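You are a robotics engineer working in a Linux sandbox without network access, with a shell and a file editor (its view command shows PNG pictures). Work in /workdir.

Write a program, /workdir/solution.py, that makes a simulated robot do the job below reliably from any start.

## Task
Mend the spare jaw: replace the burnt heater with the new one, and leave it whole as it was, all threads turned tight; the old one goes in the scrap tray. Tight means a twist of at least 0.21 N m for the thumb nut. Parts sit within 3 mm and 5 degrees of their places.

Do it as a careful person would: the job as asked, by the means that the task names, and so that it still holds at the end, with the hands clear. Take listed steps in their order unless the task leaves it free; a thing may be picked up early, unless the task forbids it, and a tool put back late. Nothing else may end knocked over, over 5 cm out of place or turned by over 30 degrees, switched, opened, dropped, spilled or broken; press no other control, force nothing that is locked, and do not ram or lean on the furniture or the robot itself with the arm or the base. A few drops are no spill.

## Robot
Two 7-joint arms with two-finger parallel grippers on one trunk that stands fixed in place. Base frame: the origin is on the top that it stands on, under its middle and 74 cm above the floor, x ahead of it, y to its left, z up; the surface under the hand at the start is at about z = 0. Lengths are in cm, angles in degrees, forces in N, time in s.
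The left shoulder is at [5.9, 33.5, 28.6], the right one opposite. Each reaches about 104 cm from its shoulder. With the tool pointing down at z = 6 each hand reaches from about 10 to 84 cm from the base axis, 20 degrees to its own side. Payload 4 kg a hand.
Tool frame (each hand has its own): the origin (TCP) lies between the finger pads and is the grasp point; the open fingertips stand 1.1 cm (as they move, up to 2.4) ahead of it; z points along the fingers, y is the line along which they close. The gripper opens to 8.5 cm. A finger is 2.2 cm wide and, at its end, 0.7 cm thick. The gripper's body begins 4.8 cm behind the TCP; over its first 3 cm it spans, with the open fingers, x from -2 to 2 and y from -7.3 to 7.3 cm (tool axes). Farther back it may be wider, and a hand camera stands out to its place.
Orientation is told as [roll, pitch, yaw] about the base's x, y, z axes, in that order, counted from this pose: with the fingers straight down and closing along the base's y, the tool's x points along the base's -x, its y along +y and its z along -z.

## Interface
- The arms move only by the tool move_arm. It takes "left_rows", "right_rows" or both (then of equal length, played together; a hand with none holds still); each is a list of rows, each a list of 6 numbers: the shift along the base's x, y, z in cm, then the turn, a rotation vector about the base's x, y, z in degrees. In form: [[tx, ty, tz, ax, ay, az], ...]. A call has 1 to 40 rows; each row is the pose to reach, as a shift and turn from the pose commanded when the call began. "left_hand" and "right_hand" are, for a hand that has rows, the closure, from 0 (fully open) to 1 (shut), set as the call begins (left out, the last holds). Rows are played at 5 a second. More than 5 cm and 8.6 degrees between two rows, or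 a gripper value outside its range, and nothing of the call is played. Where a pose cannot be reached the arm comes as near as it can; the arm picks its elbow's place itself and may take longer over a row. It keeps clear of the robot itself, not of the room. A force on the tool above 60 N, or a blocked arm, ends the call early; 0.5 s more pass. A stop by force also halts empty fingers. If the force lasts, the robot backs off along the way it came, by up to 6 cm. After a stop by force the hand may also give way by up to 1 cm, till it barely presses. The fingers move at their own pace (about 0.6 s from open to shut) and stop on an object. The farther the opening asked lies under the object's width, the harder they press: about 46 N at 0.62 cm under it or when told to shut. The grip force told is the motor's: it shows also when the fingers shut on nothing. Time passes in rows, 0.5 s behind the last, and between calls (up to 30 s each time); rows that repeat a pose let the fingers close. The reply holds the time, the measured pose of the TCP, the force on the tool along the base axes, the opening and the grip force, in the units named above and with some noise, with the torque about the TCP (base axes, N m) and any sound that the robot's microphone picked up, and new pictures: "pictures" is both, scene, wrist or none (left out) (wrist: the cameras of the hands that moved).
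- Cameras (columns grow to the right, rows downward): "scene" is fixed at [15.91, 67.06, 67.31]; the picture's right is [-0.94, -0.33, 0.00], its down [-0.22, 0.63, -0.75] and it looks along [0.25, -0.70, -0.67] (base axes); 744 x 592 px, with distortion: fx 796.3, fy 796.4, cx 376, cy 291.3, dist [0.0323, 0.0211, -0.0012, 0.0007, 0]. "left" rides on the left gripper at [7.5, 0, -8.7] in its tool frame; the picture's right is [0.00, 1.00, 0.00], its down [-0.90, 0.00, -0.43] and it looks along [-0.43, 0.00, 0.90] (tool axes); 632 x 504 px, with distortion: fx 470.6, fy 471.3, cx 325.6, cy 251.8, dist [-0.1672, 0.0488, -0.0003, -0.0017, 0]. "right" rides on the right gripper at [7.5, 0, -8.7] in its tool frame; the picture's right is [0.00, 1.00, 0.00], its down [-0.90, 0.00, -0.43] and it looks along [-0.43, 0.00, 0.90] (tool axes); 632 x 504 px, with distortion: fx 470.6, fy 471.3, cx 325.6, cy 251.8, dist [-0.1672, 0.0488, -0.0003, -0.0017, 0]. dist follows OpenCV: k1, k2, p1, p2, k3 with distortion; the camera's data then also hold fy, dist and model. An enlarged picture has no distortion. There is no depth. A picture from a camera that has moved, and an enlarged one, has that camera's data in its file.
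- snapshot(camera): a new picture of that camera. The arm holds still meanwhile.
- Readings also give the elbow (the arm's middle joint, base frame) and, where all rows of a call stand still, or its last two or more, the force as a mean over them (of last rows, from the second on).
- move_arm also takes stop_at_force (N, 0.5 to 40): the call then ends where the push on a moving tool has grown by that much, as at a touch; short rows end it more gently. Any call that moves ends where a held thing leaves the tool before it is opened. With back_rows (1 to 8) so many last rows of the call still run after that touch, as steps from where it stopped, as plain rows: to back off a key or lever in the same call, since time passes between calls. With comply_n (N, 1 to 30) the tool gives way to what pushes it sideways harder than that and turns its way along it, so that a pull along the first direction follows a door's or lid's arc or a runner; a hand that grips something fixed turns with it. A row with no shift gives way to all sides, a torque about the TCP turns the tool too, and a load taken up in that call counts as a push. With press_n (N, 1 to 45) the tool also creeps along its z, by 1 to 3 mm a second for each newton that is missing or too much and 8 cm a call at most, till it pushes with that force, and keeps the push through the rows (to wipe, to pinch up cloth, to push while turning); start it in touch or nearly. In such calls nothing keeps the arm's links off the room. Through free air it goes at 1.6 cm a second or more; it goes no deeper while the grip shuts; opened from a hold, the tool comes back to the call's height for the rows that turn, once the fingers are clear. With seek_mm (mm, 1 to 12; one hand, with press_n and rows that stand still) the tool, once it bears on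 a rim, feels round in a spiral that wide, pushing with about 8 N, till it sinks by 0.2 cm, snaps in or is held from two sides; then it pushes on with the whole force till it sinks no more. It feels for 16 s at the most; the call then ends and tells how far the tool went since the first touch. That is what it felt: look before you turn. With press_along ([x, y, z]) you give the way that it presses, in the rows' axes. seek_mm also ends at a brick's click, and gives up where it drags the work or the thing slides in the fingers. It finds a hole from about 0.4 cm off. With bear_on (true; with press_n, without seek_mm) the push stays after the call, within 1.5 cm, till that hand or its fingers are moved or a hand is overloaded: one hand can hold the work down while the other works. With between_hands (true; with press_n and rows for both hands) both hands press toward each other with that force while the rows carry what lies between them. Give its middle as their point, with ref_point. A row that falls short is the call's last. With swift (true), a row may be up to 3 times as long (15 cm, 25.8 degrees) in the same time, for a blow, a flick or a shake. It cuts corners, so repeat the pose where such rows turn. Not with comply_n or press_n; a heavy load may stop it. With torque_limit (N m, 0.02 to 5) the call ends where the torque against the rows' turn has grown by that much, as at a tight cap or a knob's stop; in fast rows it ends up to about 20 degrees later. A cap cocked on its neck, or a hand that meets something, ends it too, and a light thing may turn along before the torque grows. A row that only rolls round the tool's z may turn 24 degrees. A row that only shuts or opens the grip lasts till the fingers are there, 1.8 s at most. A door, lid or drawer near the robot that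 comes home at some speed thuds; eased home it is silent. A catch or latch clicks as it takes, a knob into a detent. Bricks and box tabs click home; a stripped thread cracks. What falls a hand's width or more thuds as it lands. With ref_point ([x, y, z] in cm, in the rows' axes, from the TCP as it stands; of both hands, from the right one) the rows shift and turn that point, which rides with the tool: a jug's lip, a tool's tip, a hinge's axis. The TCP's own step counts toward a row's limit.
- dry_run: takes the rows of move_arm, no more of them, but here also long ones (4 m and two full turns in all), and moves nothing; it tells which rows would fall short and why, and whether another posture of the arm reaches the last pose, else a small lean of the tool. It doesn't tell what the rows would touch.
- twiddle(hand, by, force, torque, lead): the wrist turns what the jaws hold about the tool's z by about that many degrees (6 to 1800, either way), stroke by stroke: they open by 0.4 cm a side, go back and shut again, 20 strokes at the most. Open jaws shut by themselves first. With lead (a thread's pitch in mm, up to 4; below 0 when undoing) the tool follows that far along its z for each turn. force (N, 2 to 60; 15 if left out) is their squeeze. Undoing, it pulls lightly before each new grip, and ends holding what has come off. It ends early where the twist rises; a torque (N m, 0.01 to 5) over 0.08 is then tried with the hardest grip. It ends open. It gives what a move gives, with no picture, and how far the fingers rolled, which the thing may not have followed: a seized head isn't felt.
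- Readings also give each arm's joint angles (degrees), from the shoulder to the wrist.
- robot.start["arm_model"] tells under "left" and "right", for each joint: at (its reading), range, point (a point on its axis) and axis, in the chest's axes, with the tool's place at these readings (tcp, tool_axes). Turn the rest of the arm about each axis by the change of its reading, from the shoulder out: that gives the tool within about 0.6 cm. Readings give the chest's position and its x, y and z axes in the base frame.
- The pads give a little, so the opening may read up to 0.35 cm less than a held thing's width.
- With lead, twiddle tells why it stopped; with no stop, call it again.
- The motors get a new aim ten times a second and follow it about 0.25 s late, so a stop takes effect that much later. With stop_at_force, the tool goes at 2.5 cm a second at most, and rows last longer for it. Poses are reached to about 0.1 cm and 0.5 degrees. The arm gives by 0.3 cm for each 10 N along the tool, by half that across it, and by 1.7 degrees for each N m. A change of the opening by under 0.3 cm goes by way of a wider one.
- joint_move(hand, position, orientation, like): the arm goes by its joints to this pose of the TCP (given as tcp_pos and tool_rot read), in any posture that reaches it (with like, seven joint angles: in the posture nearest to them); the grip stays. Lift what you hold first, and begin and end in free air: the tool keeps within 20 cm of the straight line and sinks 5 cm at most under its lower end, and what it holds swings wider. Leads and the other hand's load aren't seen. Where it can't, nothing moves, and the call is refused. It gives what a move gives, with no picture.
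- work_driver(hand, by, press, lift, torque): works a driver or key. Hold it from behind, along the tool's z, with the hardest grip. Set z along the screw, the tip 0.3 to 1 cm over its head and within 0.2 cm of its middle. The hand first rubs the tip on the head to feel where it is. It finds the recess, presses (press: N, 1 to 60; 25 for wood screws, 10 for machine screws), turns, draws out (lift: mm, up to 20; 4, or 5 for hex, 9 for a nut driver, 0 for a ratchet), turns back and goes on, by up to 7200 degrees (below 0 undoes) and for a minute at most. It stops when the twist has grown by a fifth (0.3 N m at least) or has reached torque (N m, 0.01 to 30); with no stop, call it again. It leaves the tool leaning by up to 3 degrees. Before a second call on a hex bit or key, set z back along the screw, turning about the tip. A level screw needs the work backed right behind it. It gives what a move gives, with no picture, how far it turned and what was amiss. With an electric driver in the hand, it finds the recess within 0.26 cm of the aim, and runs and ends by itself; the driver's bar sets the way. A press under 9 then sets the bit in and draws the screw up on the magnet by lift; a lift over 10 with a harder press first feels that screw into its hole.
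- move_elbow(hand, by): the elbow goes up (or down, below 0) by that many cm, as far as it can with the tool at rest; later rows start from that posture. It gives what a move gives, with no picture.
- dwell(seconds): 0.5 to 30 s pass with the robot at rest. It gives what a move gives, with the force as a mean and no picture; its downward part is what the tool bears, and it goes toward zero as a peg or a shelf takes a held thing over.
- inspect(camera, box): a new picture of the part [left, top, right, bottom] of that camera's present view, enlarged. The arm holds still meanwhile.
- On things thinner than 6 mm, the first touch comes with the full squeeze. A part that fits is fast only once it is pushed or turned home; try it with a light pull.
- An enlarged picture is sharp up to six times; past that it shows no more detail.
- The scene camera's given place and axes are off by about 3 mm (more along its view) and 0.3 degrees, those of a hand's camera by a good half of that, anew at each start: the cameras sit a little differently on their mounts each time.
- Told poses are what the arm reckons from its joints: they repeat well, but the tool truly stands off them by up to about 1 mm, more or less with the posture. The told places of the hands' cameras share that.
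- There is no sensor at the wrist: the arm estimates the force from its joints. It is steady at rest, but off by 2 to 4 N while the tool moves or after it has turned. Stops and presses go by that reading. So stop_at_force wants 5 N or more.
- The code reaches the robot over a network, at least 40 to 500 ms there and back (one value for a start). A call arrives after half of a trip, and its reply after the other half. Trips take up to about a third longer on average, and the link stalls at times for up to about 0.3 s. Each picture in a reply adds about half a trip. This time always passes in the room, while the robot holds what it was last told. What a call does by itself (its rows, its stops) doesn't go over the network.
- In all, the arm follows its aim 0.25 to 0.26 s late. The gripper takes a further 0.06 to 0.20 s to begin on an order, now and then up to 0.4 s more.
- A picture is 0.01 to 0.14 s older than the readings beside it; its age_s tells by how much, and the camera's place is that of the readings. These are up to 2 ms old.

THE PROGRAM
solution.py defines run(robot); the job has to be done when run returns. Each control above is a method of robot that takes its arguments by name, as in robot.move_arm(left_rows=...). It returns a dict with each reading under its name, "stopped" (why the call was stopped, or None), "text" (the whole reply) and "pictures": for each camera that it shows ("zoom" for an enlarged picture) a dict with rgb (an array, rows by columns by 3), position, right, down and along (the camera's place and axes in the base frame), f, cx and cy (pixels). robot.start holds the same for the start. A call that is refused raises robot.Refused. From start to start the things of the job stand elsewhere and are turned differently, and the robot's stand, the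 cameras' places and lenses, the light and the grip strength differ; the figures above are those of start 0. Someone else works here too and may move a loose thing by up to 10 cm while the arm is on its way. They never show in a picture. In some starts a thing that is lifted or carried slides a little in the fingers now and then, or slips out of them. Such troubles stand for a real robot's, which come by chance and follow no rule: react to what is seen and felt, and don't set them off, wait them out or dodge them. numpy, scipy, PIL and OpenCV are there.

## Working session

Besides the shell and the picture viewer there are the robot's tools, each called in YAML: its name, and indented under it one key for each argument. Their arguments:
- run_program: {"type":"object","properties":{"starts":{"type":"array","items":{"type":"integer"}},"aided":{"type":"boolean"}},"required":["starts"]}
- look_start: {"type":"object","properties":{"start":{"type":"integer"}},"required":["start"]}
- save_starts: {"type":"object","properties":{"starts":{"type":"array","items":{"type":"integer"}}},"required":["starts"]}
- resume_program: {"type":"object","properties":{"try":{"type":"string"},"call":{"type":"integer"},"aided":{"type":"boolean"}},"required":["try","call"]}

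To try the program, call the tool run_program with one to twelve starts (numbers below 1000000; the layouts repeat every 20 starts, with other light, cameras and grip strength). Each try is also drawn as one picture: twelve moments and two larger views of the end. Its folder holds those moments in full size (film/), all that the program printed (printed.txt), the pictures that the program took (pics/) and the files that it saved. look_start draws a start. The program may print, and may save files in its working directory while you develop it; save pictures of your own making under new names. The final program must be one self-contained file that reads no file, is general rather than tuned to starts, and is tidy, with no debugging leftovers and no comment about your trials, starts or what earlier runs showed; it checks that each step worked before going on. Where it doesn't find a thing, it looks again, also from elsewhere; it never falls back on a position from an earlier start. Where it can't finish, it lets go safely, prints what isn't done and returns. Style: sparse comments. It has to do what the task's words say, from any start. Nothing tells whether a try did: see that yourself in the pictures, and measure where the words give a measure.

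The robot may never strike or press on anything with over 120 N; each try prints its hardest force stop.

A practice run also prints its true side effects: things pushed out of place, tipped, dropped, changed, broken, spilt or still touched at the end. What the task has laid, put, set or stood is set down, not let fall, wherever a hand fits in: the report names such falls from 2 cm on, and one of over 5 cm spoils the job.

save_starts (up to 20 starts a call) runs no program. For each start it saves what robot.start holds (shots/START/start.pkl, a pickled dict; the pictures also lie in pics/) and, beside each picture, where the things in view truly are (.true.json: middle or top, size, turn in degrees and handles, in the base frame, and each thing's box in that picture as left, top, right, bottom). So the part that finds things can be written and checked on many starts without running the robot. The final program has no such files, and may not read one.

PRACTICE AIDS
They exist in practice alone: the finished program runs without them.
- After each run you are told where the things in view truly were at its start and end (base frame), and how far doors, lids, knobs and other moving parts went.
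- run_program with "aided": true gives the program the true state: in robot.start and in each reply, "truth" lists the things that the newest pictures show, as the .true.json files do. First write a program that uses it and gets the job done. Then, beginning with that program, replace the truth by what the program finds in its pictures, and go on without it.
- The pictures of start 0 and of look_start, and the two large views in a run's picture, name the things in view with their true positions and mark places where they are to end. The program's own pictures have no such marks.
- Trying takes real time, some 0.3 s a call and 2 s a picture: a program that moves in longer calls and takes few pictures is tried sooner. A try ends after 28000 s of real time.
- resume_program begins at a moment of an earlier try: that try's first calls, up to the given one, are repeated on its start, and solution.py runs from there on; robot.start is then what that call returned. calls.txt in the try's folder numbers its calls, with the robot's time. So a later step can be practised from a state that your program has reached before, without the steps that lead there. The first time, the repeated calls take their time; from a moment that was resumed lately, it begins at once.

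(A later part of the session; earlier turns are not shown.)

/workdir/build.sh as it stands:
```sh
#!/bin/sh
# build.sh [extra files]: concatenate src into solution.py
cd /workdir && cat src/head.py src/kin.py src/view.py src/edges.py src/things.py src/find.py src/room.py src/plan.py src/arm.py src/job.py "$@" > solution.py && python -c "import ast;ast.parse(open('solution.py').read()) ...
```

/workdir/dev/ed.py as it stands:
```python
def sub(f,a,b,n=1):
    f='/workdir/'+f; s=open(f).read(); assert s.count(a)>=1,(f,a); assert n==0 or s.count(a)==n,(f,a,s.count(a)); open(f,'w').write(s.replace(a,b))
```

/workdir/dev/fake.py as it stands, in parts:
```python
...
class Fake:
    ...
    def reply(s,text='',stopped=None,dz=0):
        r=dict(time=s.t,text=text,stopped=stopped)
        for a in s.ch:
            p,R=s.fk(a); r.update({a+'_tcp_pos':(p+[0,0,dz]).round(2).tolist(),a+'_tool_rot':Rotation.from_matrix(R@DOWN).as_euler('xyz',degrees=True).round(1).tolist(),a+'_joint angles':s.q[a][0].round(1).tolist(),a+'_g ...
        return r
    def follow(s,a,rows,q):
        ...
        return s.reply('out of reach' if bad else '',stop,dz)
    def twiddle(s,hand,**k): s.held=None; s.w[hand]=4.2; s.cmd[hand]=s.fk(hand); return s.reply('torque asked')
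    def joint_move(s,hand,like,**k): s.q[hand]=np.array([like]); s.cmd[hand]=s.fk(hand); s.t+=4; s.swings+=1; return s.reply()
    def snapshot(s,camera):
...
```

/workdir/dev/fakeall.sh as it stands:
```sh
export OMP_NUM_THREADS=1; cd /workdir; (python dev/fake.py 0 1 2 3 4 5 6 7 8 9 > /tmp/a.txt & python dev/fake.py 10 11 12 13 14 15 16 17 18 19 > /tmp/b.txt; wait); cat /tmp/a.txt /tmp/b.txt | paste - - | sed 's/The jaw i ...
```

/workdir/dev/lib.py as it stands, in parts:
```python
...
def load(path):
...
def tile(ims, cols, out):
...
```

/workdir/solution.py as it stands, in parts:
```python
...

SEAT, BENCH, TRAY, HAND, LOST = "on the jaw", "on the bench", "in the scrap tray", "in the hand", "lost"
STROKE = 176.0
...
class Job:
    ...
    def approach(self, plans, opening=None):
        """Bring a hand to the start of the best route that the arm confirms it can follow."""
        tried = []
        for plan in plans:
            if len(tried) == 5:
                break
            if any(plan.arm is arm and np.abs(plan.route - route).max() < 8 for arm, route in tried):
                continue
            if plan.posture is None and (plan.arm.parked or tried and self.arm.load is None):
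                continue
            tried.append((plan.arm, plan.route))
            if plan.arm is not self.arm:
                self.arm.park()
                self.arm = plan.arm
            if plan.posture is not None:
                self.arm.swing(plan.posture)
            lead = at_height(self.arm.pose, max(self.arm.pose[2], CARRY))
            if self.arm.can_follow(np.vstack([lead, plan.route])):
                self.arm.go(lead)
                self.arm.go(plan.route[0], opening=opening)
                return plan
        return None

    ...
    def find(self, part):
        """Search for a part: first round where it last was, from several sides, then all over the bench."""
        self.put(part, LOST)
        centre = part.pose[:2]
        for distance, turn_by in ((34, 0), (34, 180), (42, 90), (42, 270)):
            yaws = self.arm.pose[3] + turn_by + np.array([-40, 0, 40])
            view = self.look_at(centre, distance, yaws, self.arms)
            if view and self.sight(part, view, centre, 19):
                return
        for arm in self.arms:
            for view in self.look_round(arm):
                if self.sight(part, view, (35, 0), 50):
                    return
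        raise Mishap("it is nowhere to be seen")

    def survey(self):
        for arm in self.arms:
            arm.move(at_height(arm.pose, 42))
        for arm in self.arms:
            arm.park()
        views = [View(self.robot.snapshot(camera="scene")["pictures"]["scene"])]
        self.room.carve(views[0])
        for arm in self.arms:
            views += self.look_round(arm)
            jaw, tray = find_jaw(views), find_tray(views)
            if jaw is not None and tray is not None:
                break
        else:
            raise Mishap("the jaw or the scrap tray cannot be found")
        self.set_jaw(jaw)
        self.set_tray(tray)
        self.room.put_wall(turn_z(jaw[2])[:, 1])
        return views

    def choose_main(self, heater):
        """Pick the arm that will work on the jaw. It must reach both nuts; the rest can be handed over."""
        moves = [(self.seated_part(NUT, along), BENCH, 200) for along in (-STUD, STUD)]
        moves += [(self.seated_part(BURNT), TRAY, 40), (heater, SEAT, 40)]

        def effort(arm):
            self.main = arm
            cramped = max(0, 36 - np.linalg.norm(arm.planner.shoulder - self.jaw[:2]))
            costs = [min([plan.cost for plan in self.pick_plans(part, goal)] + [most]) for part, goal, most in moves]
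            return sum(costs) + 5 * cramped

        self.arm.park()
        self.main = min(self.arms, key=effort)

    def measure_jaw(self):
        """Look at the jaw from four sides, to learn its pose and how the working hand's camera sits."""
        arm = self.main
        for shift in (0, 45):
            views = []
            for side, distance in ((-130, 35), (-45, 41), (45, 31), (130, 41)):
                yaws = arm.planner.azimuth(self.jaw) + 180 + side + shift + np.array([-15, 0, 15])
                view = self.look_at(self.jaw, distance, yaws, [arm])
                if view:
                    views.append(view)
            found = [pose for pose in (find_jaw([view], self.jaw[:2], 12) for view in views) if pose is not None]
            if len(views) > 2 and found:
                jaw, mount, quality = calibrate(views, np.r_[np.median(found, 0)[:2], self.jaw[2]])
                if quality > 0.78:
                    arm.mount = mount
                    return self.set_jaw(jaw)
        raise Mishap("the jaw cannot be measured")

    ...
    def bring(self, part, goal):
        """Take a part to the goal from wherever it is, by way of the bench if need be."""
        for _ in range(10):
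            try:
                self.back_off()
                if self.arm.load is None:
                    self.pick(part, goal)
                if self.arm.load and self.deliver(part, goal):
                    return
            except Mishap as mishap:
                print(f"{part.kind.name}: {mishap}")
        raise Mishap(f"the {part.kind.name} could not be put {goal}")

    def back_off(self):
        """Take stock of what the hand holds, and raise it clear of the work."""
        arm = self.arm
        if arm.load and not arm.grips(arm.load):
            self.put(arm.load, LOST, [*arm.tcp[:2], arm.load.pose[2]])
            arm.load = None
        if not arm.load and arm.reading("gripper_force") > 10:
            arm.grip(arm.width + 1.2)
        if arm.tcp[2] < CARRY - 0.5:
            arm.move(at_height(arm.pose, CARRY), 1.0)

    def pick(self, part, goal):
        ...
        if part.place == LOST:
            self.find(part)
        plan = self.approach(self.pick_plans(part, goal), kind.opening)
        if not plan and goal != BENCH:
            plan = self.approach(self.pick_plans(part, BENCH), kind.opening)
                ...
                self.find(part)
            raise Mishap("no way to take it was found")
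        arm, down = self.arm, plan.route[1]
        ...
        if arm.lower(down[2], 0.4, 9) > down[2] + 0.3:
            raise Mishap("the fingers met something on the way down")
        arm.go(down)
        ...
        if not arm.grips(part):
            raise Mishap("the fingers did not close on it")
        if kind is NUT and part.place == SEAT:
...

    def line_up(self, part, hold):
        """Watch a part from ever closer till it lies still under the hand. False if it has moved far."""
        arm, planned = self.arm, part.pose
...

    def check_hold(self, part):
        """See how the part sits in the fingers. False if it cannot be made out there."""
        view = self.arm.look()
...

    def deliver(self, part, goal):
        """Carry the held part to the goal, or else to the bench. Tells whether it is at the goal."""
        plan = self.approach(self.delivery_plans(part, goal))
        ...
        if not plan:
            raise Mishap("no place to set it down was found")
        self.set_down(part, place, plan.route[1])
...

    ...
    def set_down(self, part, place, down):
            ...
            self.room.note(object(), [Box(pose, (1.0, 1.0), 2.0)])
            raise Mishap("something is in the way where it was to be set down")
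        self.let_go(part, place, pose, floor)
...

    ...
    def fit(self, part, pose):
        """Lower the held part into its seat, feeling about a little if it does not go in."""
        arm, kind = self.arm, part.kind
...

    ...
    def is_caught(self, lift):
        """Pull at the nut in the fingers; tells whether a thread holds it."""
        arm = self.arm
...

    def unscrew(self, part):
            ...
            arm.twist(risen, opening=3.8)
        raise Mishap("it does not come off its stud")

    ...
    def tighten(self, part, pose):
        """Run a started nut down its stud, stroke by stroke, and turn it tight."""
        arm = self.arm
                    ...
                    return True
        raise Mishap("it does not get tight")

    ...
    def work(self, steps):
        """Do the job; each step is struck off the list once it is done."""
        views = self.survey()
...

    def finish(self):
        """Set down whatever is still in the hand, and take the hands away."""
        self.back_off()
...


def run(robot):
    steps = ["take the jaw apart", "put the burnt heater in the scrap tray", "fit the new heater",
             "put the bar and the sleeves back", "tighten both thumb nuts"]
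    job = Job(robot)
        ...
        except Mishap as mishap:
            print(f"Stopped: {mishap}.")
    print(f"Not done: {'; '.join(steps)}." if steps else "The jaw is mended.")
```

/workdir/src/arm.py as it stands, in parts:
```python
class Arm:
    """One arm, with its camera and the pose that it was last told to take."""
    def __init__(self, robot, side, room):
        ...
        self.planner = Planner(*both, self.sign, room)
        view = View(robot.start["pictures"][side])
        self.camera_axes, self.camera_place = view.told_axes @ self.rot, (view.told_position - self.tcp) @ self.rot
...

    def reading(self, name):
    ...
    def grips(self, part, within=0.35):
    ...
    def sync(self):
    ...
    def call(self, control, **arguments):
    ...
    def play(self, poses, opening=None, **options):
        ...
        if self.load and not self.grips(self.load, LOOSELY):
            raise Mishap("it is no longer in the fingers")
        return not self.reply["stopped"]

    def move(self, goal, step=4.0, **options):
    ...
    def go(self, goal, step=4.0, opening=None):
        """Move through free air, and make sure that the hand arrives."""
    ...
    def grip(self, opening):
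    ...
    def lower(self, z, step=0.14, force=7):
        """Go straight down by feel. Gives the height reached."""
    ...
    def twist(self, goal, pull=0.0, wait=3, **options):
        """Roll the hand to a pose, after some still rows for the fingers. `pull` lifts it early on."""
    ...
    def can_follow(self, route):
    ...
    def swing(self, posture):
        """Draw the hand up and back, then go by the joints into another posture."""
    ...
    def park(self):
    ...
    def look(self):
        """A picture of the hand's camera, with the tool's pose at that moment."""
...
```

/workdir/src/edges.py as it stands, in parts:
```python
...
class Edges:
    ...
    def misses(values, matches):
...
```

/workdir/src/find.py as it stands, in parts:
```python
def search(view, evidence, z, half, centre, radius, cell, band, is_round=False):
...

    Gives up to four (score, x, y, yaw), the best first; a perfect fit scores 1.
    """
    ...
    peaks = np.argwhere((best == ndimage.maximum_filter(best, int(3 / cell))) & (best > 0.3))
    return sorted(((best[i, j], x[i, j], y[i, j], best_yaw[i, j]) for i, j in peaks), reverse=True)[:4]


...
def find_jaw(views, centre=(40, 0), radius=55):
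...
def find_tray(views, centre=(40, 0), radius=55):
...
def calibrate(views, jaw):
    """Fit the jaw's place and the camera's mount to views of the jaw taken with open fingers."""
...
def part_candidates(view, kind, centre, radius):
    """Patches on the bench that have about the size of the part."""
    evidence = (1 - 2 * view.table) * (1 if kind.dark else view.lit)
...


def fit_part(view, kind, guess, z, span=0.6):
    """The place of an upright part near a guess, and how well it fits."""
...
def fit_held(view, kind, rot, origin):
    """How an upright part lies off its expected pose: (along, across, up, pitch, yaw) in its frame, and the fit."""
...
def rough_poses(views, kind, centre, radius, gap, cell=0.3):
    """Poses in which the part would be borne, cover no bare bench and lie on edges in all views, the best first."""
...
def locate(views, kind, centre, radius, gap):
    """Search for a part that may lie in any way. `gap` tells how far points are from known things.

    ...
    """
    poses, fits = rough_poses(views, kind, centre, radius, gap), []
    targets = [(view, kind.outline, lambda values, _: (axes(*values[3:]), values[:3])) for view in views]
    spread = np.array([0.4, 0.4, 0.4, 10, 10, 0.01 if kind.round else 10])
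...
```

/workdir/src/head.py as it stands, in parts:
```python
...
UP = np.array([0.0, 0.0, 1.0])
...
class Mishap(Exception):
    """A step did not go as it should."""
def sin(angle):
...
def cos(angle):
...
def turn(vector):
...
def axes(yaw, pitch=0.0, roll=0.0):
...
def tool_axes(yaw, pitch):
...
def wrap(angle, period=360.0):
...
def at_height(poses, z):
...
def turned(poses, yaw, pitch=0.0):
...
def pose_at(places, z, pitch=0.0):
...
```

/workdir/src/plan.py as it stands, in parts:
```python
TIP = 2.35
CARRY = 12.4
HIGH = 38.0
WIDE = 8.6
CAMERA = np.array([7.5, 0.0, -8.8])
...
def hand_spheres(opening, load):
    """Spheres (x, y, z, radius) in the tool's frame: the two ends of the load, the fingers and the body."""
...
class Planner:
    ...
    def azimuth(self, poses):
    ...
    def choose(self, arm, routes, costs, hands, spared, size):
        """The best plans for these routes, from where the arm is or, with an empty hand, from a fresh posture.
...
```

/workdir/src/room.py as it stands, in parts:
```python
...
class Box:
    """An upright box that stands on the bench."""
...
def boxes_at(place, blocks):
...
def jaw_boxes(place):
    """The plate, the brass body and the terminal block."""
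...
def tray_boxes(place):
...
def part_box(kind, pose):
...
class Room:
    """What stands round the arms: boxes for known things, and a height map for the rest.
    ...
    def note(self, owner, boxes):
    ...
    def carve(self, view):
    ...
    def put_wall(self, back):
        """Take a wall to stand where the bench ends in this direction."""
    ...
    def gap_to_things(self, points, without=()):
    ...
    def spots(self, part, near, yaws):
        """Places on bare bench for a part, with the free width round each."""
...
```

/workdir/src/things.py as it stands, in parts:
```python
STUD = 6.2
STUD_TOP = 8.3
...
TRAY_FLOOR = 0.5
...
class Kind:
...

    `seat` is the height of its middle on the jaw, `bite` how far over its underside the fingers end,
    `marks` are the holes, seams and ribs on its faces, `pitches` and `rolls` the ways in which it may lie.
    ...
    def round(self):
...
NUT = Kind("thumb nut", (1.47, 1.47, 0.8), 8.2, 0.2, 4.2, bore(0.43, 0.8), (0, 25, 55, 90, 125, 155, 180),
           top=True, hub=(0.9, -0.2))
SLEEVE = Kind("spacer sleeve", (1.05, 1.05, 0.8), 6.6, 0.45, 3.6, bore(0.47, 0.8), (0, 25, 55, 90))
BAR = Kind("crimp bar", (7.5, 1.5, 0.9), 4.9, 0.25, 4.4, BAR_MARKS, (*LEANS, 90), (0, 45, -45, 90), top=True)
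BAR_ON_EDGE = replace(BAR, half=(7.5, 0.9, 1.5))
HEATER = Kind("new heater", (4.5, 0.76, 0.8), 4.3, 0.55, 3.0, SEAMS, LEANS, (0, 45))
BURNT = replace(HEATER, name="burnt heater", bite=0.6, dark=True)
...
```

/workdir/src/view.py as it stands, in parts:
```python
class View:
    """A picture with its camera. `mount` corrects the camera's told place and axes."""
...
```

```bash
cd /workdir && head -5 src/arm.py | cat -A | head -5; python - <<'E'
s=open('src/arm.py').read()
s='\n\nLOOSELY = 1.3\n\n\n'+s.lstrip('\n')
open('src/arm.py','w').write(s)
E
cat > src/job.py <<'E'


SEAT, BENCH, TRAY = "on the jaw", "on the bench", "in the scrap tray"
HAND, ASTRAY, LOST = "in the hand", "astray", "lost"
STROKE = 176.0
LEAD = 0.125 * STROKE / 360
NUDGES = [(0, 0), (0.12, 0), (-0.12, 0), (0, 0.12), (0, -0.12), (0.24, 0), (-0.24, 0), (0, 0.22), (0, -0.22)]


@dataclass(eq=False)
class Part:
    """A loose part. Its `home` is its pose on the jaw, `along` the way there from the jaw's middle."""
    kind: Kind
    along: float = 0.0
    place: str = SEAT
    home: np.ndarray = None
    pose: np.ndarray = None


@dataclass
class Grasp:
    """A way to take a part.

    `pose` is the part's pose with the hand's yaw, `hold` its middle in the tool's frame followed by the hand's
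    pitch against it, `end` the pitch at which it will be set down and `level` the height of the carry.
    """
    pose: np.ndarray
    hold: np.ndarray
    end: float
    level: float
    cost: float


def hand_poses(poses, holds):
    """Where the hand must be for a held part to have these poses."""
    hands = turned(poses, 0, holds[..., 3])
    hands[..., :3] -= (tool_axes(hands[..., 3], hands[..., 4]) @ holds[..., :3, None])[..., 0]
    return hands


def hold_for(kind, lie, end, pitch, shift, bite):
    """The hold on a part that lies at one pitch and is to end at another, with the fingertips over the ground."""
    depth = min(kind.rest(lie), 1.2) - bite - 1.1 * abs(sin(pitch))
    tip = shift * axes(0, lie)[:, 0] - [0.65 * sin(2 * pitch), 0, depth]
    rise = axes(0, end - lie)[2]
    tip += rise * max(0.1 + 1.1 * abs(sin(pitch + end - lie)) - tip @ rise - kind.rest(end), 0)
    return np.r_[UP * TIP - tip @ tool_axes(0, pitch), pitch - lie]


def grasps_for(part, goal):
    """The ways to take a part. One that lies upside down or on edge gets a quarter turn."""
    kind, found = part.kind, []
    period = 360 if kind.top else 180
    tilt, reach = wrap(part.pose[4], period), 0.5 if kind.round else 2.6
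    ends = (0,) if abs(tilt) < 96 and kind is not BAR_ON_EDGE else (90, -90)
    spins = range(0, 360, 30) if kind.round and tilt % 180 == 0 else (0, 180)
    plain = goal == SEAT or part.place == SEAT and kind is not BURNT
    pitches = (0,) if plain else (0, 12, -12, 24, -24, 36, -42, 48)
    styles = [(0, False)] if SEAT in (goal, part.place) else product((0, reach, -reach), (False, True))
    for (shift, shallow), pitch, spin, end in product(styles, pitches, spins, ends):
        last = -wrap((-tilt if spin == 180 else tilt) - end - pitch, period)
        if -45 < last < 56:
            lie = pitch + end - last
            bite = 0.95 if shallow else kind.bite if pitch == last == 0 or part.place == SEAT else 0.2
            level = CARRY + (kind.half[0] + abs(shift)) * max(abs(sin(lie)), abs(sin(end)))
            cost = (abs(pitch) + abs(last)) / 6 + 4 * bool(shift) + 5 * shallow
            pose = np.r_[turned(part.pose, spin)[:4], lie]
            found.append(Grasp(pose, hold_for(kind, lie, end, pitch, shift, bite), end, level, cost))
    return found


def settle(kind, fit):
    """The sort and the pose of a located part, as the hand has to deal with it."""
    *middle, yaw, pitch, roll = fit
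    if abs(cos(pitch)) < 0.2:
        yaw, roll = yaw - roll * np.sign(sin(pitch)), 0
    if abs(wrap(pitch, 90)) < 1 + 10 / kind.half[0]:
        pitch = 90.0 * round(pitch / 90)
    if kind is BAR and abs(roll) > 45:
        kind = BAR_ON_EDGE
    return kind, np.r_[middle[:2], max(middle[2], kind.rest(pitch)), yaw, wrap(pitch, 360 if kind.top else 180)]


class Job:
    def __init__(self, robot):
        self.robot = robot
        self.room = Room()
        self.arms = [Arm(robot, side, self.room) for side in ("right", "left")]
        self.arm = self.main = self.arms[0]
        self.nuts, self.sleeves = ([Part(kind, along) for along in (-STUD, STUD)] for kind in (NUT, SLEEVE))
        self.bar, self.burnt, self.heater = Part(BAR), Part(BURNT), Part(HEATER, place=LOST)
        self.parts = [*self.nuts, *self.sleeves, self.bar, self.burnt, self.heater]
        self.jaw = self.tray = self.grasp = None
        self.rescuing, self.misses = False, []

    # Getting about

    def plan(self, routes, costs, arms, part=None, holds=None, batch=32):
        """Plans for an open hand, or for one that handles a part with one hold for each route."""
        hands, spared = hand_spheres(WIDE, np.zeros((2, 3))) * np.ones((len(routes), 1, 1)), []
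        if part:
            hands[:] = hand_spheres(part.kind.opening, np.zeros((2, 3)))
            span = (part.kind.half[0] - 0.6) * tool_axes(0, holds[:, 3])[:, 0]
            hands[:, :2, :3] = np.stack([holds[:, :3] + span, holds[:, :3] - span], 1)
            spared = [other for other in self.parts if other is part or other.place == SEAT and part.place != ASTRAY]
        plans = []
        for arm in arms:
            extra = 0 if arm is self.arm or self.arm.parked else 6
            plans += arm.planner.choose(arm, routes, costs + extra, hands, spared, batch)
        return sorted(plans, key=lambda plan: plan.cost)

    def approach(self, plans, opening=None):
        """Bring a hand to the start of the best route that the arm confirms it can follow."""
        tried = []
        for plan in plans:
            if len(tried) == 5:
                break
            if any(plan.arm is other.arm and np.abs(plan.route - other.route).max() < 8 for other in tried):
                continue
            if plan.posture is None and tried and not self.arm.load:
                continue
            tried.append(plan)
            if plan.arm is not self.arm:
                self.arm.park()
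                self.arm = plan.arm
            if plan.posture is not None:
                self.arm.swing(plan.posture)
            lead = at_height(self.arm.pose, max(self.arm.pose[2], CARRY))
            if self.arm.can_follow(np.vstack([lead, plan.route])):
                self.arm.go(lead)
                self.arm.go(plan.route[0], opening=opening)
                return plan
            self.arm.planner.failures.append(plan.route[:2][-1])
        return None

    def look_from(self, poses, costs, arms):
        if not self.approach(self.plan(poses[:, None], costs, arms), WIDE):
            return None
        view = self.arm.look()
        self.room.carve(view)
        return view

    def look_at(self, point, distance, yaws, arms):
        yaws, pitches = np.array(list(product(yaws, (0, -15, 15, -30, 30))), float).T
        eye = CAMERA + distance * np.array([-0.36, 0, 0.93])
        poses = np.c_[[*point[:2], 0] - tool_axes(yaws, pitches) @ eye, yaws, pitches]
        return self.look_from(poses, np.abs(pitches) / 5, arms)

    def look_round(self, arm, x=33, y=-5):
        """Pictures of the bench on all sides, from high up."""
        for yaw in (0, 90, 180, 270)[::arm.sign]:
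            poses = np.array([[x + further, y * arm.sign, HIGH, yaw, 0] for further in (0, 5)], float)
            view = self.look_from(poses, np.array([0.0, 3.0]), [arm])
            if view:
                yield view

    # Finding things

    def put(self, part, place, pose=None):
        part.place = place
        part.pose = part.pose if pose is None else np.array(pose, float)
        self.room.note(part, [] if place in (HAND, LOST) else [part_box(part.kind, part.pose)])

    def set_jaw(self, place):
        self.jaw = place
        self.room.note("jaw", jaw_boxes(place))
        self.room.note("studs", boxes_at(place, [(x, 0, 0.35, 0.35, STUD_TOP) for x in (-STUD, STUD)]))
        for part in self.parts:
            part.home = pose_at(place + axes(place[2])[:, 0] * part.along, part.kind.seat)
            if part.place == SEAT:
                self.put(part, SEAT, part.home)

    def set_tray(self, place):
        self.tray = place
        self.room.note("tray", tray_boxes(place))

    def in_tray(self, pose):
        return (np.abs((pose[:2] - self.tray[:2]) @ axes(self.tray[2])[:2, :2]) < [4.5, 4.2]).all()

    def suspects(self, part, view, centre, radius):
        """Patches of the part's size in a picture that are no known thing, each with its score and place."""
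        patches = ((score, np.array(place)) for score, *place in part_candidates(view, part.kind, centre, radius))
        unknown = (patch for patch in patches if self.room.gap_to_things(at_height(patch[1], 0), [part]) > 0.3)
        return [patch for patch in islice(unknown, 4) if patch[0] > 0.6]

    def sight(self, part, view, centre, radius):
        """Look in one picture for a part that stands upright on the bench, and note where it is."""
        kind, found = part.kind, []
        for score, guess in self.suspects(part, view, centre, radius):
            place, quality = fit_part(view, kind, guess, kind.rest())
            if quality > 0.55 and score + quality > 1.45:
                found.append((score + quality - 0.01 * np.linalg.norm(place[:2] - centre), place))
        if not found:
            return False
        place = max(found, key=lambda entry: entry[0])[1]
        if part.pose is not None:
            place[2] = part.pose[3] + (0 if kind.round else wrap(place[2] - part.pose[3], 180))
        self.put(part, BENCH, pose_at(place, kind.rest()))
        return True

    def leads(self, part):
        """Where to search for a part, and how widely: round its last pose, then wherever something is like it."""
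        if part.pose is not None:
            yield part.pose[:2], 14
        for station, arm in product(((33, -5), (40, 26)), self.arms):
            for view in self.look_round(arm, *station):
                yield from ((place[:2], 6) for _, place in self.suspects(part, view, (35, 0), 60))
            if arm is self.arms[0]:
                yield from ((self.jaw[:2], 14), (self.tray[:2], 9))

    def find(self, part):
        """Search from several sides for a part that may lie anywhere and in any way."""
        kind = part.kind = BAR if part is self.bar else part.kind
        part.place, searched, best = LOST, [], (0.6, None)

        def gap(points):
            return self.room.gap_to_things(points, [part, "studs"])

        for centre, radius in self.leads(part):
            if any(np.linalg.norm(centre - middle) + radius / 2 < width for middle, width in searched):
                continue
            searched.append((centre, radius))
            sides = self.arm.pose[3] + np.add.outer([0, 120, 240], [-30, 0, 30])
            views = [self.look_at(centre, 29 + kind.half[0], yaws, self.arms) for yaws in sides]
            for fit, quality in locate([view for view in views if view], kind, centre, radius, gap):
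                quality -= 0.08 * sum(np.linalg.norm(fit[:3] - miss[:3]) < 1 for miss in self.misses)
                if quality > best[0] and gap(fit[:3]) > 0.3:
                    best = quality, fit
            if best[0] > 0.77:
                break
        if best[1] is None:
            raise Mishap("it is nowhere to be seen")
        part.kind, pose = settle(kind, best[1])
        off = (pose - part.home)[:3]
        on_its_stud = kind is NUT and np.hypot(*off[:2]) < 0.5 and off[2] > -0.4 and abs(pose[4]) < 15
        self.put(part, *((SEAT, [*part.home[:2], pose[2], part.home[3], 0]) if on_its_stud else (ASTRAY, pose)))

    def survey(self):
        for arm in self.arms:
            arm.move(at_height(arm.pose, 42))
        for arm in self.arms:
            arm.park()
        views = [View(self.robot.snapshot(camera="scene")["pictures"]["scene"])]
        self.room.carve(views[0])
        for arm in self.arms:
            views += self.look_round(arm)
            jaw, tray = find_jaw(views), find_tray(views)
            if jaw is not None and tray is not None:
                break
        else:
            raise Mishap("the jaw or the scrap tray cannot be found")
        self.set_jaw(jaw)
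        self.set_tray(tray)
        self.room.put_wall(axes(jaw[2])[:, 1])
        if not any(self.sight(self.heater, view, (35, 0), 50) for view in views[::-1]):
            self.find(self.heater)

    def choose_main(self):
        """Pick the arm that will work on the jaw. It must reach both nuts; the rest can be handed over."""
        moves = [*((nut, BENCH, 200) for nut in self.nuts), (self.burnt, TRAY, 40), (self.heater, SEAT, 40)]

        def effort(arm):
            self.main = arm
            cramped = max(0, 36 - np.linalg.norm(arm.planner.shoulder - self.jaw[:2]))
            costs = [min([plan.cost for plan in self.pick_plans(part, goal)[0]] + [most]) for part, goal, most in moves]
            return sum(costs) + 5 * cramped

        self.arm.park()
        self.main = min(self.arms, key=effort)

    def measure_jaw(self):
        """Look at the jaw from four sides, to learn its place and how the working hand's camera sits."""
        arm = self.main
        for shift in (0, 45):
            views = []
            for side, distance in ((-130, 35), (-45, 41), (45, 31), (130, 41)):
                yaws = arm.planner.azimuth(self.jaw) + 180 + side + shift + np.array([-15, 0, 15])
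                view = self.look_at(self.jaw, distance, yaws, [arm])
                if view:
                    views.append(view)
            found = [place for place in (find_jaw([view], self.jaw[:2], 12) for view in views) if place is not None]
            if len(views) > 2 and found:
                jaw, mount, quality = calibrate(views, np.r_[np.median(found, 0)[:2], self.jaw[2]])
                if quality > 0.78:
                    arm.mount = mount
                    return self.set_jaw(jaw)
        raise Mishap("the jaw cannot be measured")

    # Choosing where and how

    def targets(self, part, goal):
        """Poses in which a part may be set down, with their costs."""
        kind = part.kind
        if goal == SEAT:
            spins = np.arange(0, 360, 30) if kind.round else np.array([0] if kind is BAR else [0, 180])
            return turned(part.home, spins), 0.0 * spins
        if goal == TRAY:
            local = np.array(list(product((0, -2.2, 2.2), (0, -1.2, 1.2), (0, -20, 20, 180, 160, 200))))
            costs = np.abs(np.c_[local[:, :2], wrap(local[:, 2], 180)]) @ [0.7, 1.5, 0.1]
            return pose_at(self.tray + local @ axes(self.tray[2]).T, TRAY_FLOOR + kind.rest()), costs
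        places, width = self.room.spots(part, self.jaw[:2], self.jaw[2] + np.arange(0, 1 if kind.round else 180, 45))
        reach = np.array([np.linalg.norm(places[:, :2] - arm.planner.shoulder, axis=1) for arm in self.arms])
        awkward = np.maximum(np.abs(reach - 46) - 14, 0)
        costs = 0.4 * np.linalg.norm(places[:, :2] - part.home[:2], axis=1) + 1.5 * np.maximum(4.5 - width, 0)
        costs += awkward[self.arms.index(self.main)] + 0.1 * awkward.sum(0) + 0.6 * np.maximum(16 - places[:, 0], 0)
        best = np.argsort(costs)[:60:2]
        spins = range(0, 360, 60) if kind.round else (0, 180)
        poses = [turned(pose_at(places[best], kind.rest()), spin) for spin in spins]
        return np.vstack(poses), np.tile(costs[best], len(spins))

    @staticmethod
    def taking(part, grasp):
        down = hand_poses(grasp.pose, grasp.hold)
        freed = turned(down, STROKE if part.kind is NUT and part.place == SEAT else 0)
        return np.array([at_height(down, grasp.level), down, freed, at_height(freed, grasp.level)])

    @staticmethod
    def deliveries(part, grasp, goal, poses):
        down = hand_poses(poses + [0, 0, part.kind.rest(grasp.end) - part.kind.rest(), 0, grasp.end], grasp.hold)
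        started = turned(down, -STROKE if part.kind is NUT and goal == SEAT else 0)
        return np.stack([at_height(down, grasp.level), down, started], 1)

    def pick_plans(self, part, goal):
        """Plans to take a part so that it can then be brought to the goal, and the grasps that they count in."""
        grasps = grasps_for(part, goal)
        takings, holds = np.array([self.taking(part, grasp) for grasp in grasps]), np.array([g.hold for g in grasps])
        costs = np.array([grasp.cost for grasp in grasps])
        arms = [self.main] if SEAT in (goal, part.place) else self.arms
        usable = list(dict.fromkeys(plan.index for plan in self.plan(takings, costs, arms, part, holds, 4000)))[:16]
        poses, extras = self.targets(part, goal)
        if not usable or not len(poses):
            return [], grasps
        spins = [(grasps[i].pose - part.pose)[3] if part.kind is BAR else 0 for i in usable]
        rest = np.vstack([self.deliveries(part, grasps[i], goal, turned(poses, spin)) for i, spin in zip(usable, spins)])
        which = np.repeat(usable, len(poses))
        routes, costs = np.concatenate([takings[which], rest], 1), costs[which] + np.tile(extras, len(usable))
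        plans = self.plan(routes, costs, arms, part, holds[which])
        return [replace(plan, route=plan.route[:4], index=which[plan.index]) for plan in plans], grasps

    def delivery_plans(self, part, goal):
        grasp = self.grasp
        if goal == SEAT and (self.arm is not self.main or self.rescuing or np.abs(grasp.hold[[0, 3]] / [2, 10]).max() > 1):
            return []
        poses, costs = self.targets(part, goal)
        if not len(poses):
            return []
        routes = self.deliveries(part, grasp, goal, poses)
        return self.plan(routes, costs, [self.arm], part, np.tile(grasp.hold, (len(routes), 1)))

    # Handling parts

    def bring(self, part, goal):
        """Take a part to the goal from wherever it is, by way of the bench if need be."""
        for _ in range(14):
            try:
                self.back_off()
                if not self.arm.load:
                    self.pick(part, goal)
                if self.arm.load and self.deliver(part, goal):
                    return
            except Mishap as mishap:
                print(f"{part.kind.name}: {mishap}")
        raise Mishap(f"the {part.kind.name} could not be put {goal}")

    def back_off(self):
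        """Take stock of what the hand holds, and raise it clear of the work."""
        arm = self.arm
        if arm.load and not arm.grips(arm.load, LOOSELY):
            self.put(arm.load, LOST, [*arm.tcp[:2], *arm.load.pose[2:]])
            arm.load = None
        if not arm.load and arm.reading("gripper_force") > 10:
            arm.grip(arm.width + 1.2)
        level = self.grasp.level if self.grasp else CARRY
        if arm.tcp[2] < level - 0.5:
            arm.move(at_height(arm.pose, level), 1.0)

    def pick(self, part, goal):
        if part.place == LOST:
            self.find(part)
        kind, place = part.kind, part.place
        for aim in dict.fromkeys([BENCH if place == ASTRAY and goal == SEAT else goal, BENCH]):
            plans, grasps = self.pick_plans(part, aim)
            plan = self.approach(plans, kind.opening)
            if plan:
                break
        else:
            self.doubt(part)
            raise Mishap("no way to take it was found")
        arm, self.grasp, self.rescuing = self.arm, grasps[plan.index], place == ASTRAY
        part.home = turned(part.home, (self.grasp.pose - part.pose)[3] * (kind is BAR))
        self.put(part, place, [*self.grasp.pose[:3], plan.route[1, 3], self.grasp.pose[4]])
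        if place == BENCH and not self.line_up(part):
            return
        down = hand_poses(part.pose, self.grasp.hold)
        try:
            self.close_on(part, down)
        except Mishap:
            arm.planner.failures.append(down)
            self.doubt(part)
            raise
        if kind is NUT and place == SEAT:
            self.unscrew(part)
        arm.load = part
        self.put(part, HAND)
        arm.go(at_height(arm.pose, self.grasp.level), 2.0 if place == BENCH else 0.5)

    def doubt(self, part):
        """Have a part looked for again, unless it can only be in its seat."""
        if part.place == ASTRAY:
            self.misses.append(part.pose)
        if part.place != SEAT:
            part.place = LOST

    def line_up(self, part):
        """Watch a part from ever closer till it lies still under the hand. False if it has moved far."""
        arm, planned = self.arm, part.pose
        for attempt in range(6):
            before = part.pose
            view = arm.look()
            if not self.sight(part, view, before[:2], 12):
                self.put(part, LOST)
                return False
            if np.abs((part.pose - planned)[[0, 1, 3]] / [1.5, 1.5, 10]).max() > 1:
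                self.room.carve(view)
                return False
            down = hand_poses(part.pose, self.grasp.hold)
            arm.go(at_height(down, down[2] + 4.2))
            if attempt and np.abs((part.pose - before)[[0, 1, 3]] / [0.2, 0.2, 2]).max() < 1:
                return True
        return False

    def close_on(self, part, down):
        arm = self.arm
        if arm.lower(down[2], 0.4, 9) > down[2] + 0.3:
            raise Mishap("the fingers met something on the way down")
        arm.go(down)
        arm.grip(0)
        if not arm.grips(part, LOOSELY if self.rescuing else 0.35):
            raise Mishap("the fingers did not close on it")

    def check_hold(self, part):
        """See how the part sits in the fingers. False if it cannot be made out there."""
        view, hold = self.arm.look(), self.grasp.hold
        tool, tcp = view.tool
        rot, origin = tool @ tool_axes(0, hold[3]).T, tcp + tool @ hold[:3]
        (along, _, up, pitch, _), quality = fit_held(view, part.kind, rot, origin)
        if quality < 0.45:
            return False
        if abs(up) < 0.15 and abs(pitch) < 2.5:
            ray = (view.position - origin) @ rot - UP * part.kind.half[2]
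            along, up, pitch = along - up * ray[0] / ray[2], 0.0, 0.0
        self.grasp.hold = hold + [*(rot @ [along, 0, up] @ tool), -pitch]
        return True

    def deliver(self, part, goal):
        """Carry the held part to the goal, or else to the bench. Tells whether it is at the goal."""
        plan = self.approach(self.delivery_plans(part, goal))
        if plan and goal == SEAT:
            if self.fit(part, np.r_[part.home[:3], plan.route[1, 3], 0]):
                return self.verify_seat(part)
            plan = None
        place = goal if plan else BENCH
        plan = plan or self.approach(self.delivery_plans(part, BENCH))
        if not plan:
            raise Mishap("no place to set it down was found")
        self.set_down(part, place, plan.route[1])
        return part.place == goal

    def let_go(self, part, place, pose):
        self.arm.load = None
        self.put(part, place, pose)
        self.arm.grip(part.kind.opening)

    def set_down(self, part, place, down):
        arm, grasp = self.arm, self.grasp
        pose = np.r_[down[:3] + tool_axes(*down[3:]) @ grasp.hold[:3], down[3], grasp.end]
        seen = grasp.end == 0 and abs(grasp.hold[3]) < 40 and self.check_hold(part)
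        down = hand_poses(pose, grasp.hold)
        arm.go(at_height(down, down[2] + (1.2 if seen else 3.0) + 2.5 * (place == TRAY)))
        if arm.lower(down[2] - (0.35 if seen else 0.7), 0.18) > down[2] + (0.8 if seen else 2.0):
            self.room.note(object(), [Box(pose[[0, 1, 3]], (1.0, 1.0), 2.0)])
            raise Mishap("something is in the way where it was to be set down")
        self.let_go(part, place, pose)
        arm.go(at_height(arm.pose, grasp.level))
        if place == TRAY:
            self.verify_tray(part)
        elif self.rescuing or not self.sight(part, arm.look(), pose[:2], 12):
            self.find(part)
            if part.kind is not BAR_ON_EDGE and part.pose[4] == 0 and part.pose[2] < part.kind.rest() + 0.3:
                self.put(part, BENCH, at_height(part.pose, part.kind.rest()))

    def verify_tray(self, part):
        view = self.look_at(part.pose, 33, range(0, 360, 45), [self.arm]) or self.arm.look()
        tray = find_tray([view], part.pose[:2], 15)
        if tray is not None:
            self.set_tray(tray)
        place, quality = fit_part(view, part.kind, part.pose[[0, 1, 3]], part.pose[2], 1.0)
        if quality < 0.4 or not self.in_tray(place):
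            self.put(part, LOST)

    # Work on the jaw

    def fit(self, part, pose):
        """Lower the held part into its seat, feeling about a little if it does not go in."""
        arm, kind = self.arm, part.kind
        entry = kind.seat + 1.0 if kind is HEATER else STUD_TOP + 0.5 + kind.rest()
        for nudge in [(0, 0)] * (kind is NUT) + NUDGES:
            if not self.check_hold(part):
                return False
            seated = hand_poses(pose + [*axes(pose[3]) @ [*nudge, 0], 0, 0], self.grasp.hold)
            above = at_height(seated, seated[2] + entry - kind.seat)
            arm.go(at_height(above, arm.pose[2]))
            arm.go(above)
            if kind is NUT:
                if self.start_thread(above):
                    return self.tighten(part, pose)
            elif arm.lower(seated[2] - 0.25) < seated[2] + 0.2:
                self.let_go(part, SEAT, pose)
                return True
            arm.go(at_height(arm.pose, above[2]), 0.5)
        return False

    def verify_seat(self, part):
        arm = self.arm
        arm.go(at_height(arm.pose, arm.pose[2] + 1.5))
        (along, across, up, pitch, _), quality = fit_held(arm.look(), part.kind, axes(part.pose[3]), part.pose[:3])
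        arm.go(at_height(arm.pose, CARRY))
        if not (quality > 0.3 and np.hypot(along, across) < 0.4 and up < 0.3 and abs(pitch) < 5):
            self.put(part, LOST)
        return part.place == SEAT

    def is_caught(self, lift):
        """Pull at the nut in the fingers; tells whether a thread holds it."""
        arm = self.arm
        start = arm.pose
        arm.move(at_height(start, start[2] + lift), 0.2)
        if arm.lag < 0.22:
            return False
        arm.move(start, 0.2)
        return True

    def unscrew(self, part):
        arm = self.arm
        start = arm.pose
        for stroke in range(1, 21):
            risen = at_height(start, start[2] + LEAD * min(stroke, 13))
            arm.twist(turned(risen, STROKE), 0.4, opening=0)
            if not arm.grips(part):
                raise Mishap("it is no longer in the fingers")
            if arm.lag < 0.25 and not self.is_caught(0.4):
                return
            arm.twist(risen, opening=3.8)
        raise Mishap("it does not come off its stud")

    def start_thread(self, above):
        arm = self.arm
        arm.lower(above[2] - 1.2, 0.1, 6)
        arm.twist(turned(arm.pose, -STROKE), -0.25, wait=0)
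        return self.is_caught(0.6)

    def is_tight(self):
        arm = self.arm
        arm.call("twiddle", hand=arm.side, by=45, force=30, lead=1.25, torque=0.33)
        arm.sync()
        return "torque asked" in arm.reply["text"]

    def tighten(self, part, pose):
        """Run a started nut down its stud, stroke by stroke, and turn it tight."""
        arm = self.arm
        self.let_go(part, SEAT, pose)
        start = hand_poses(pose, hold_for(NUT, 0, 0, 0, 0, NUT.bite))
        for stroke in range(24):
            level = at_height(start, start[2] + LEAD * max(11 - stroke, 0))
            arm.twist(level, opening=3.8)
            arm.grip(0)
            if not arm.grips(part):
                raise Mishap("the fingers did not close on it")
            free = arm.twist(turned(level, -STROKE), -LEAD, wait=0, torque_limit=0.25)
            if (not free or stroke > 12) and self.is_tight() and self.is_tight():
                return True
        raise Mishap("it does not get tight")

    # The job

    def work(self, steps):
        """Do the job; each step is struck off the list once it is done."""
        self.survey()
        self.choose_main()
        self.measure_jaw()
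        moves = [([*self.nuts, *self.sleeves, self.bar], BENCH), ([self.burnt], TRAY), ([self.heater], SEAT),
                 ([self.bar, *self.sleeves], SEAT), (self.nuts, SEAT)]
        for parts, goal in moves:
            for part in parts:
                self.bring(part, goal)
            steps.pop(0)

    def finish(self):
        """Set down whatever is still in the hand, and take the hands away."""
        self.back_off()
        if self.arm.load:
            self.bring(self.arm.load, BENCH)
        self.arm.park()


def run(robot):
    steps = ["take the jaw apart", "put the burnt heater in the scrap tray", "fit the new heater",
             "put the bar and the sleeves back", "tighten both thumb nuts"]
    job = Job(robot)
    for stage in (lambda: job.work(steps), job.finish):
        try:
            stage()
        except Mishap as mishap:
            print(f"Stopped: {mishap}.")
    print(f"Not done: {'; '.join(steps)}." if steps else "The jaw is mended.")
E
python - <<'E'
exec(open('/workdir/dev/ed.py').read())
sub('src/find.py',"Gives up to four (score, x, y, yaw), the best first; a perfect fit scores 1.","Gives (score, x, y, yaw) for each fair fit, the best first; a perfect one scores 1.")
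sub('src/find.py',"for i, j in peaks), reverse=True)[:4]","for i, j in peaks), reverse=True)")
sub('src/find.py',"""    poses, fits = rough_poses(views, kind, centre, radius, gap), []
""","""    poses, fits = rough_poses(views, kind, centre, radius, gap) if len(views) > 1 else [], []
""")
E
./build.sh
```

```text
class Arm:$
    """One arm, with its camera and the pose that it was last told to take."""$
$
    def __init__(self, robot, side, room):$
        self.robot, self.side, self.reply = robot, side, robot.start$
1590 solution.py
```

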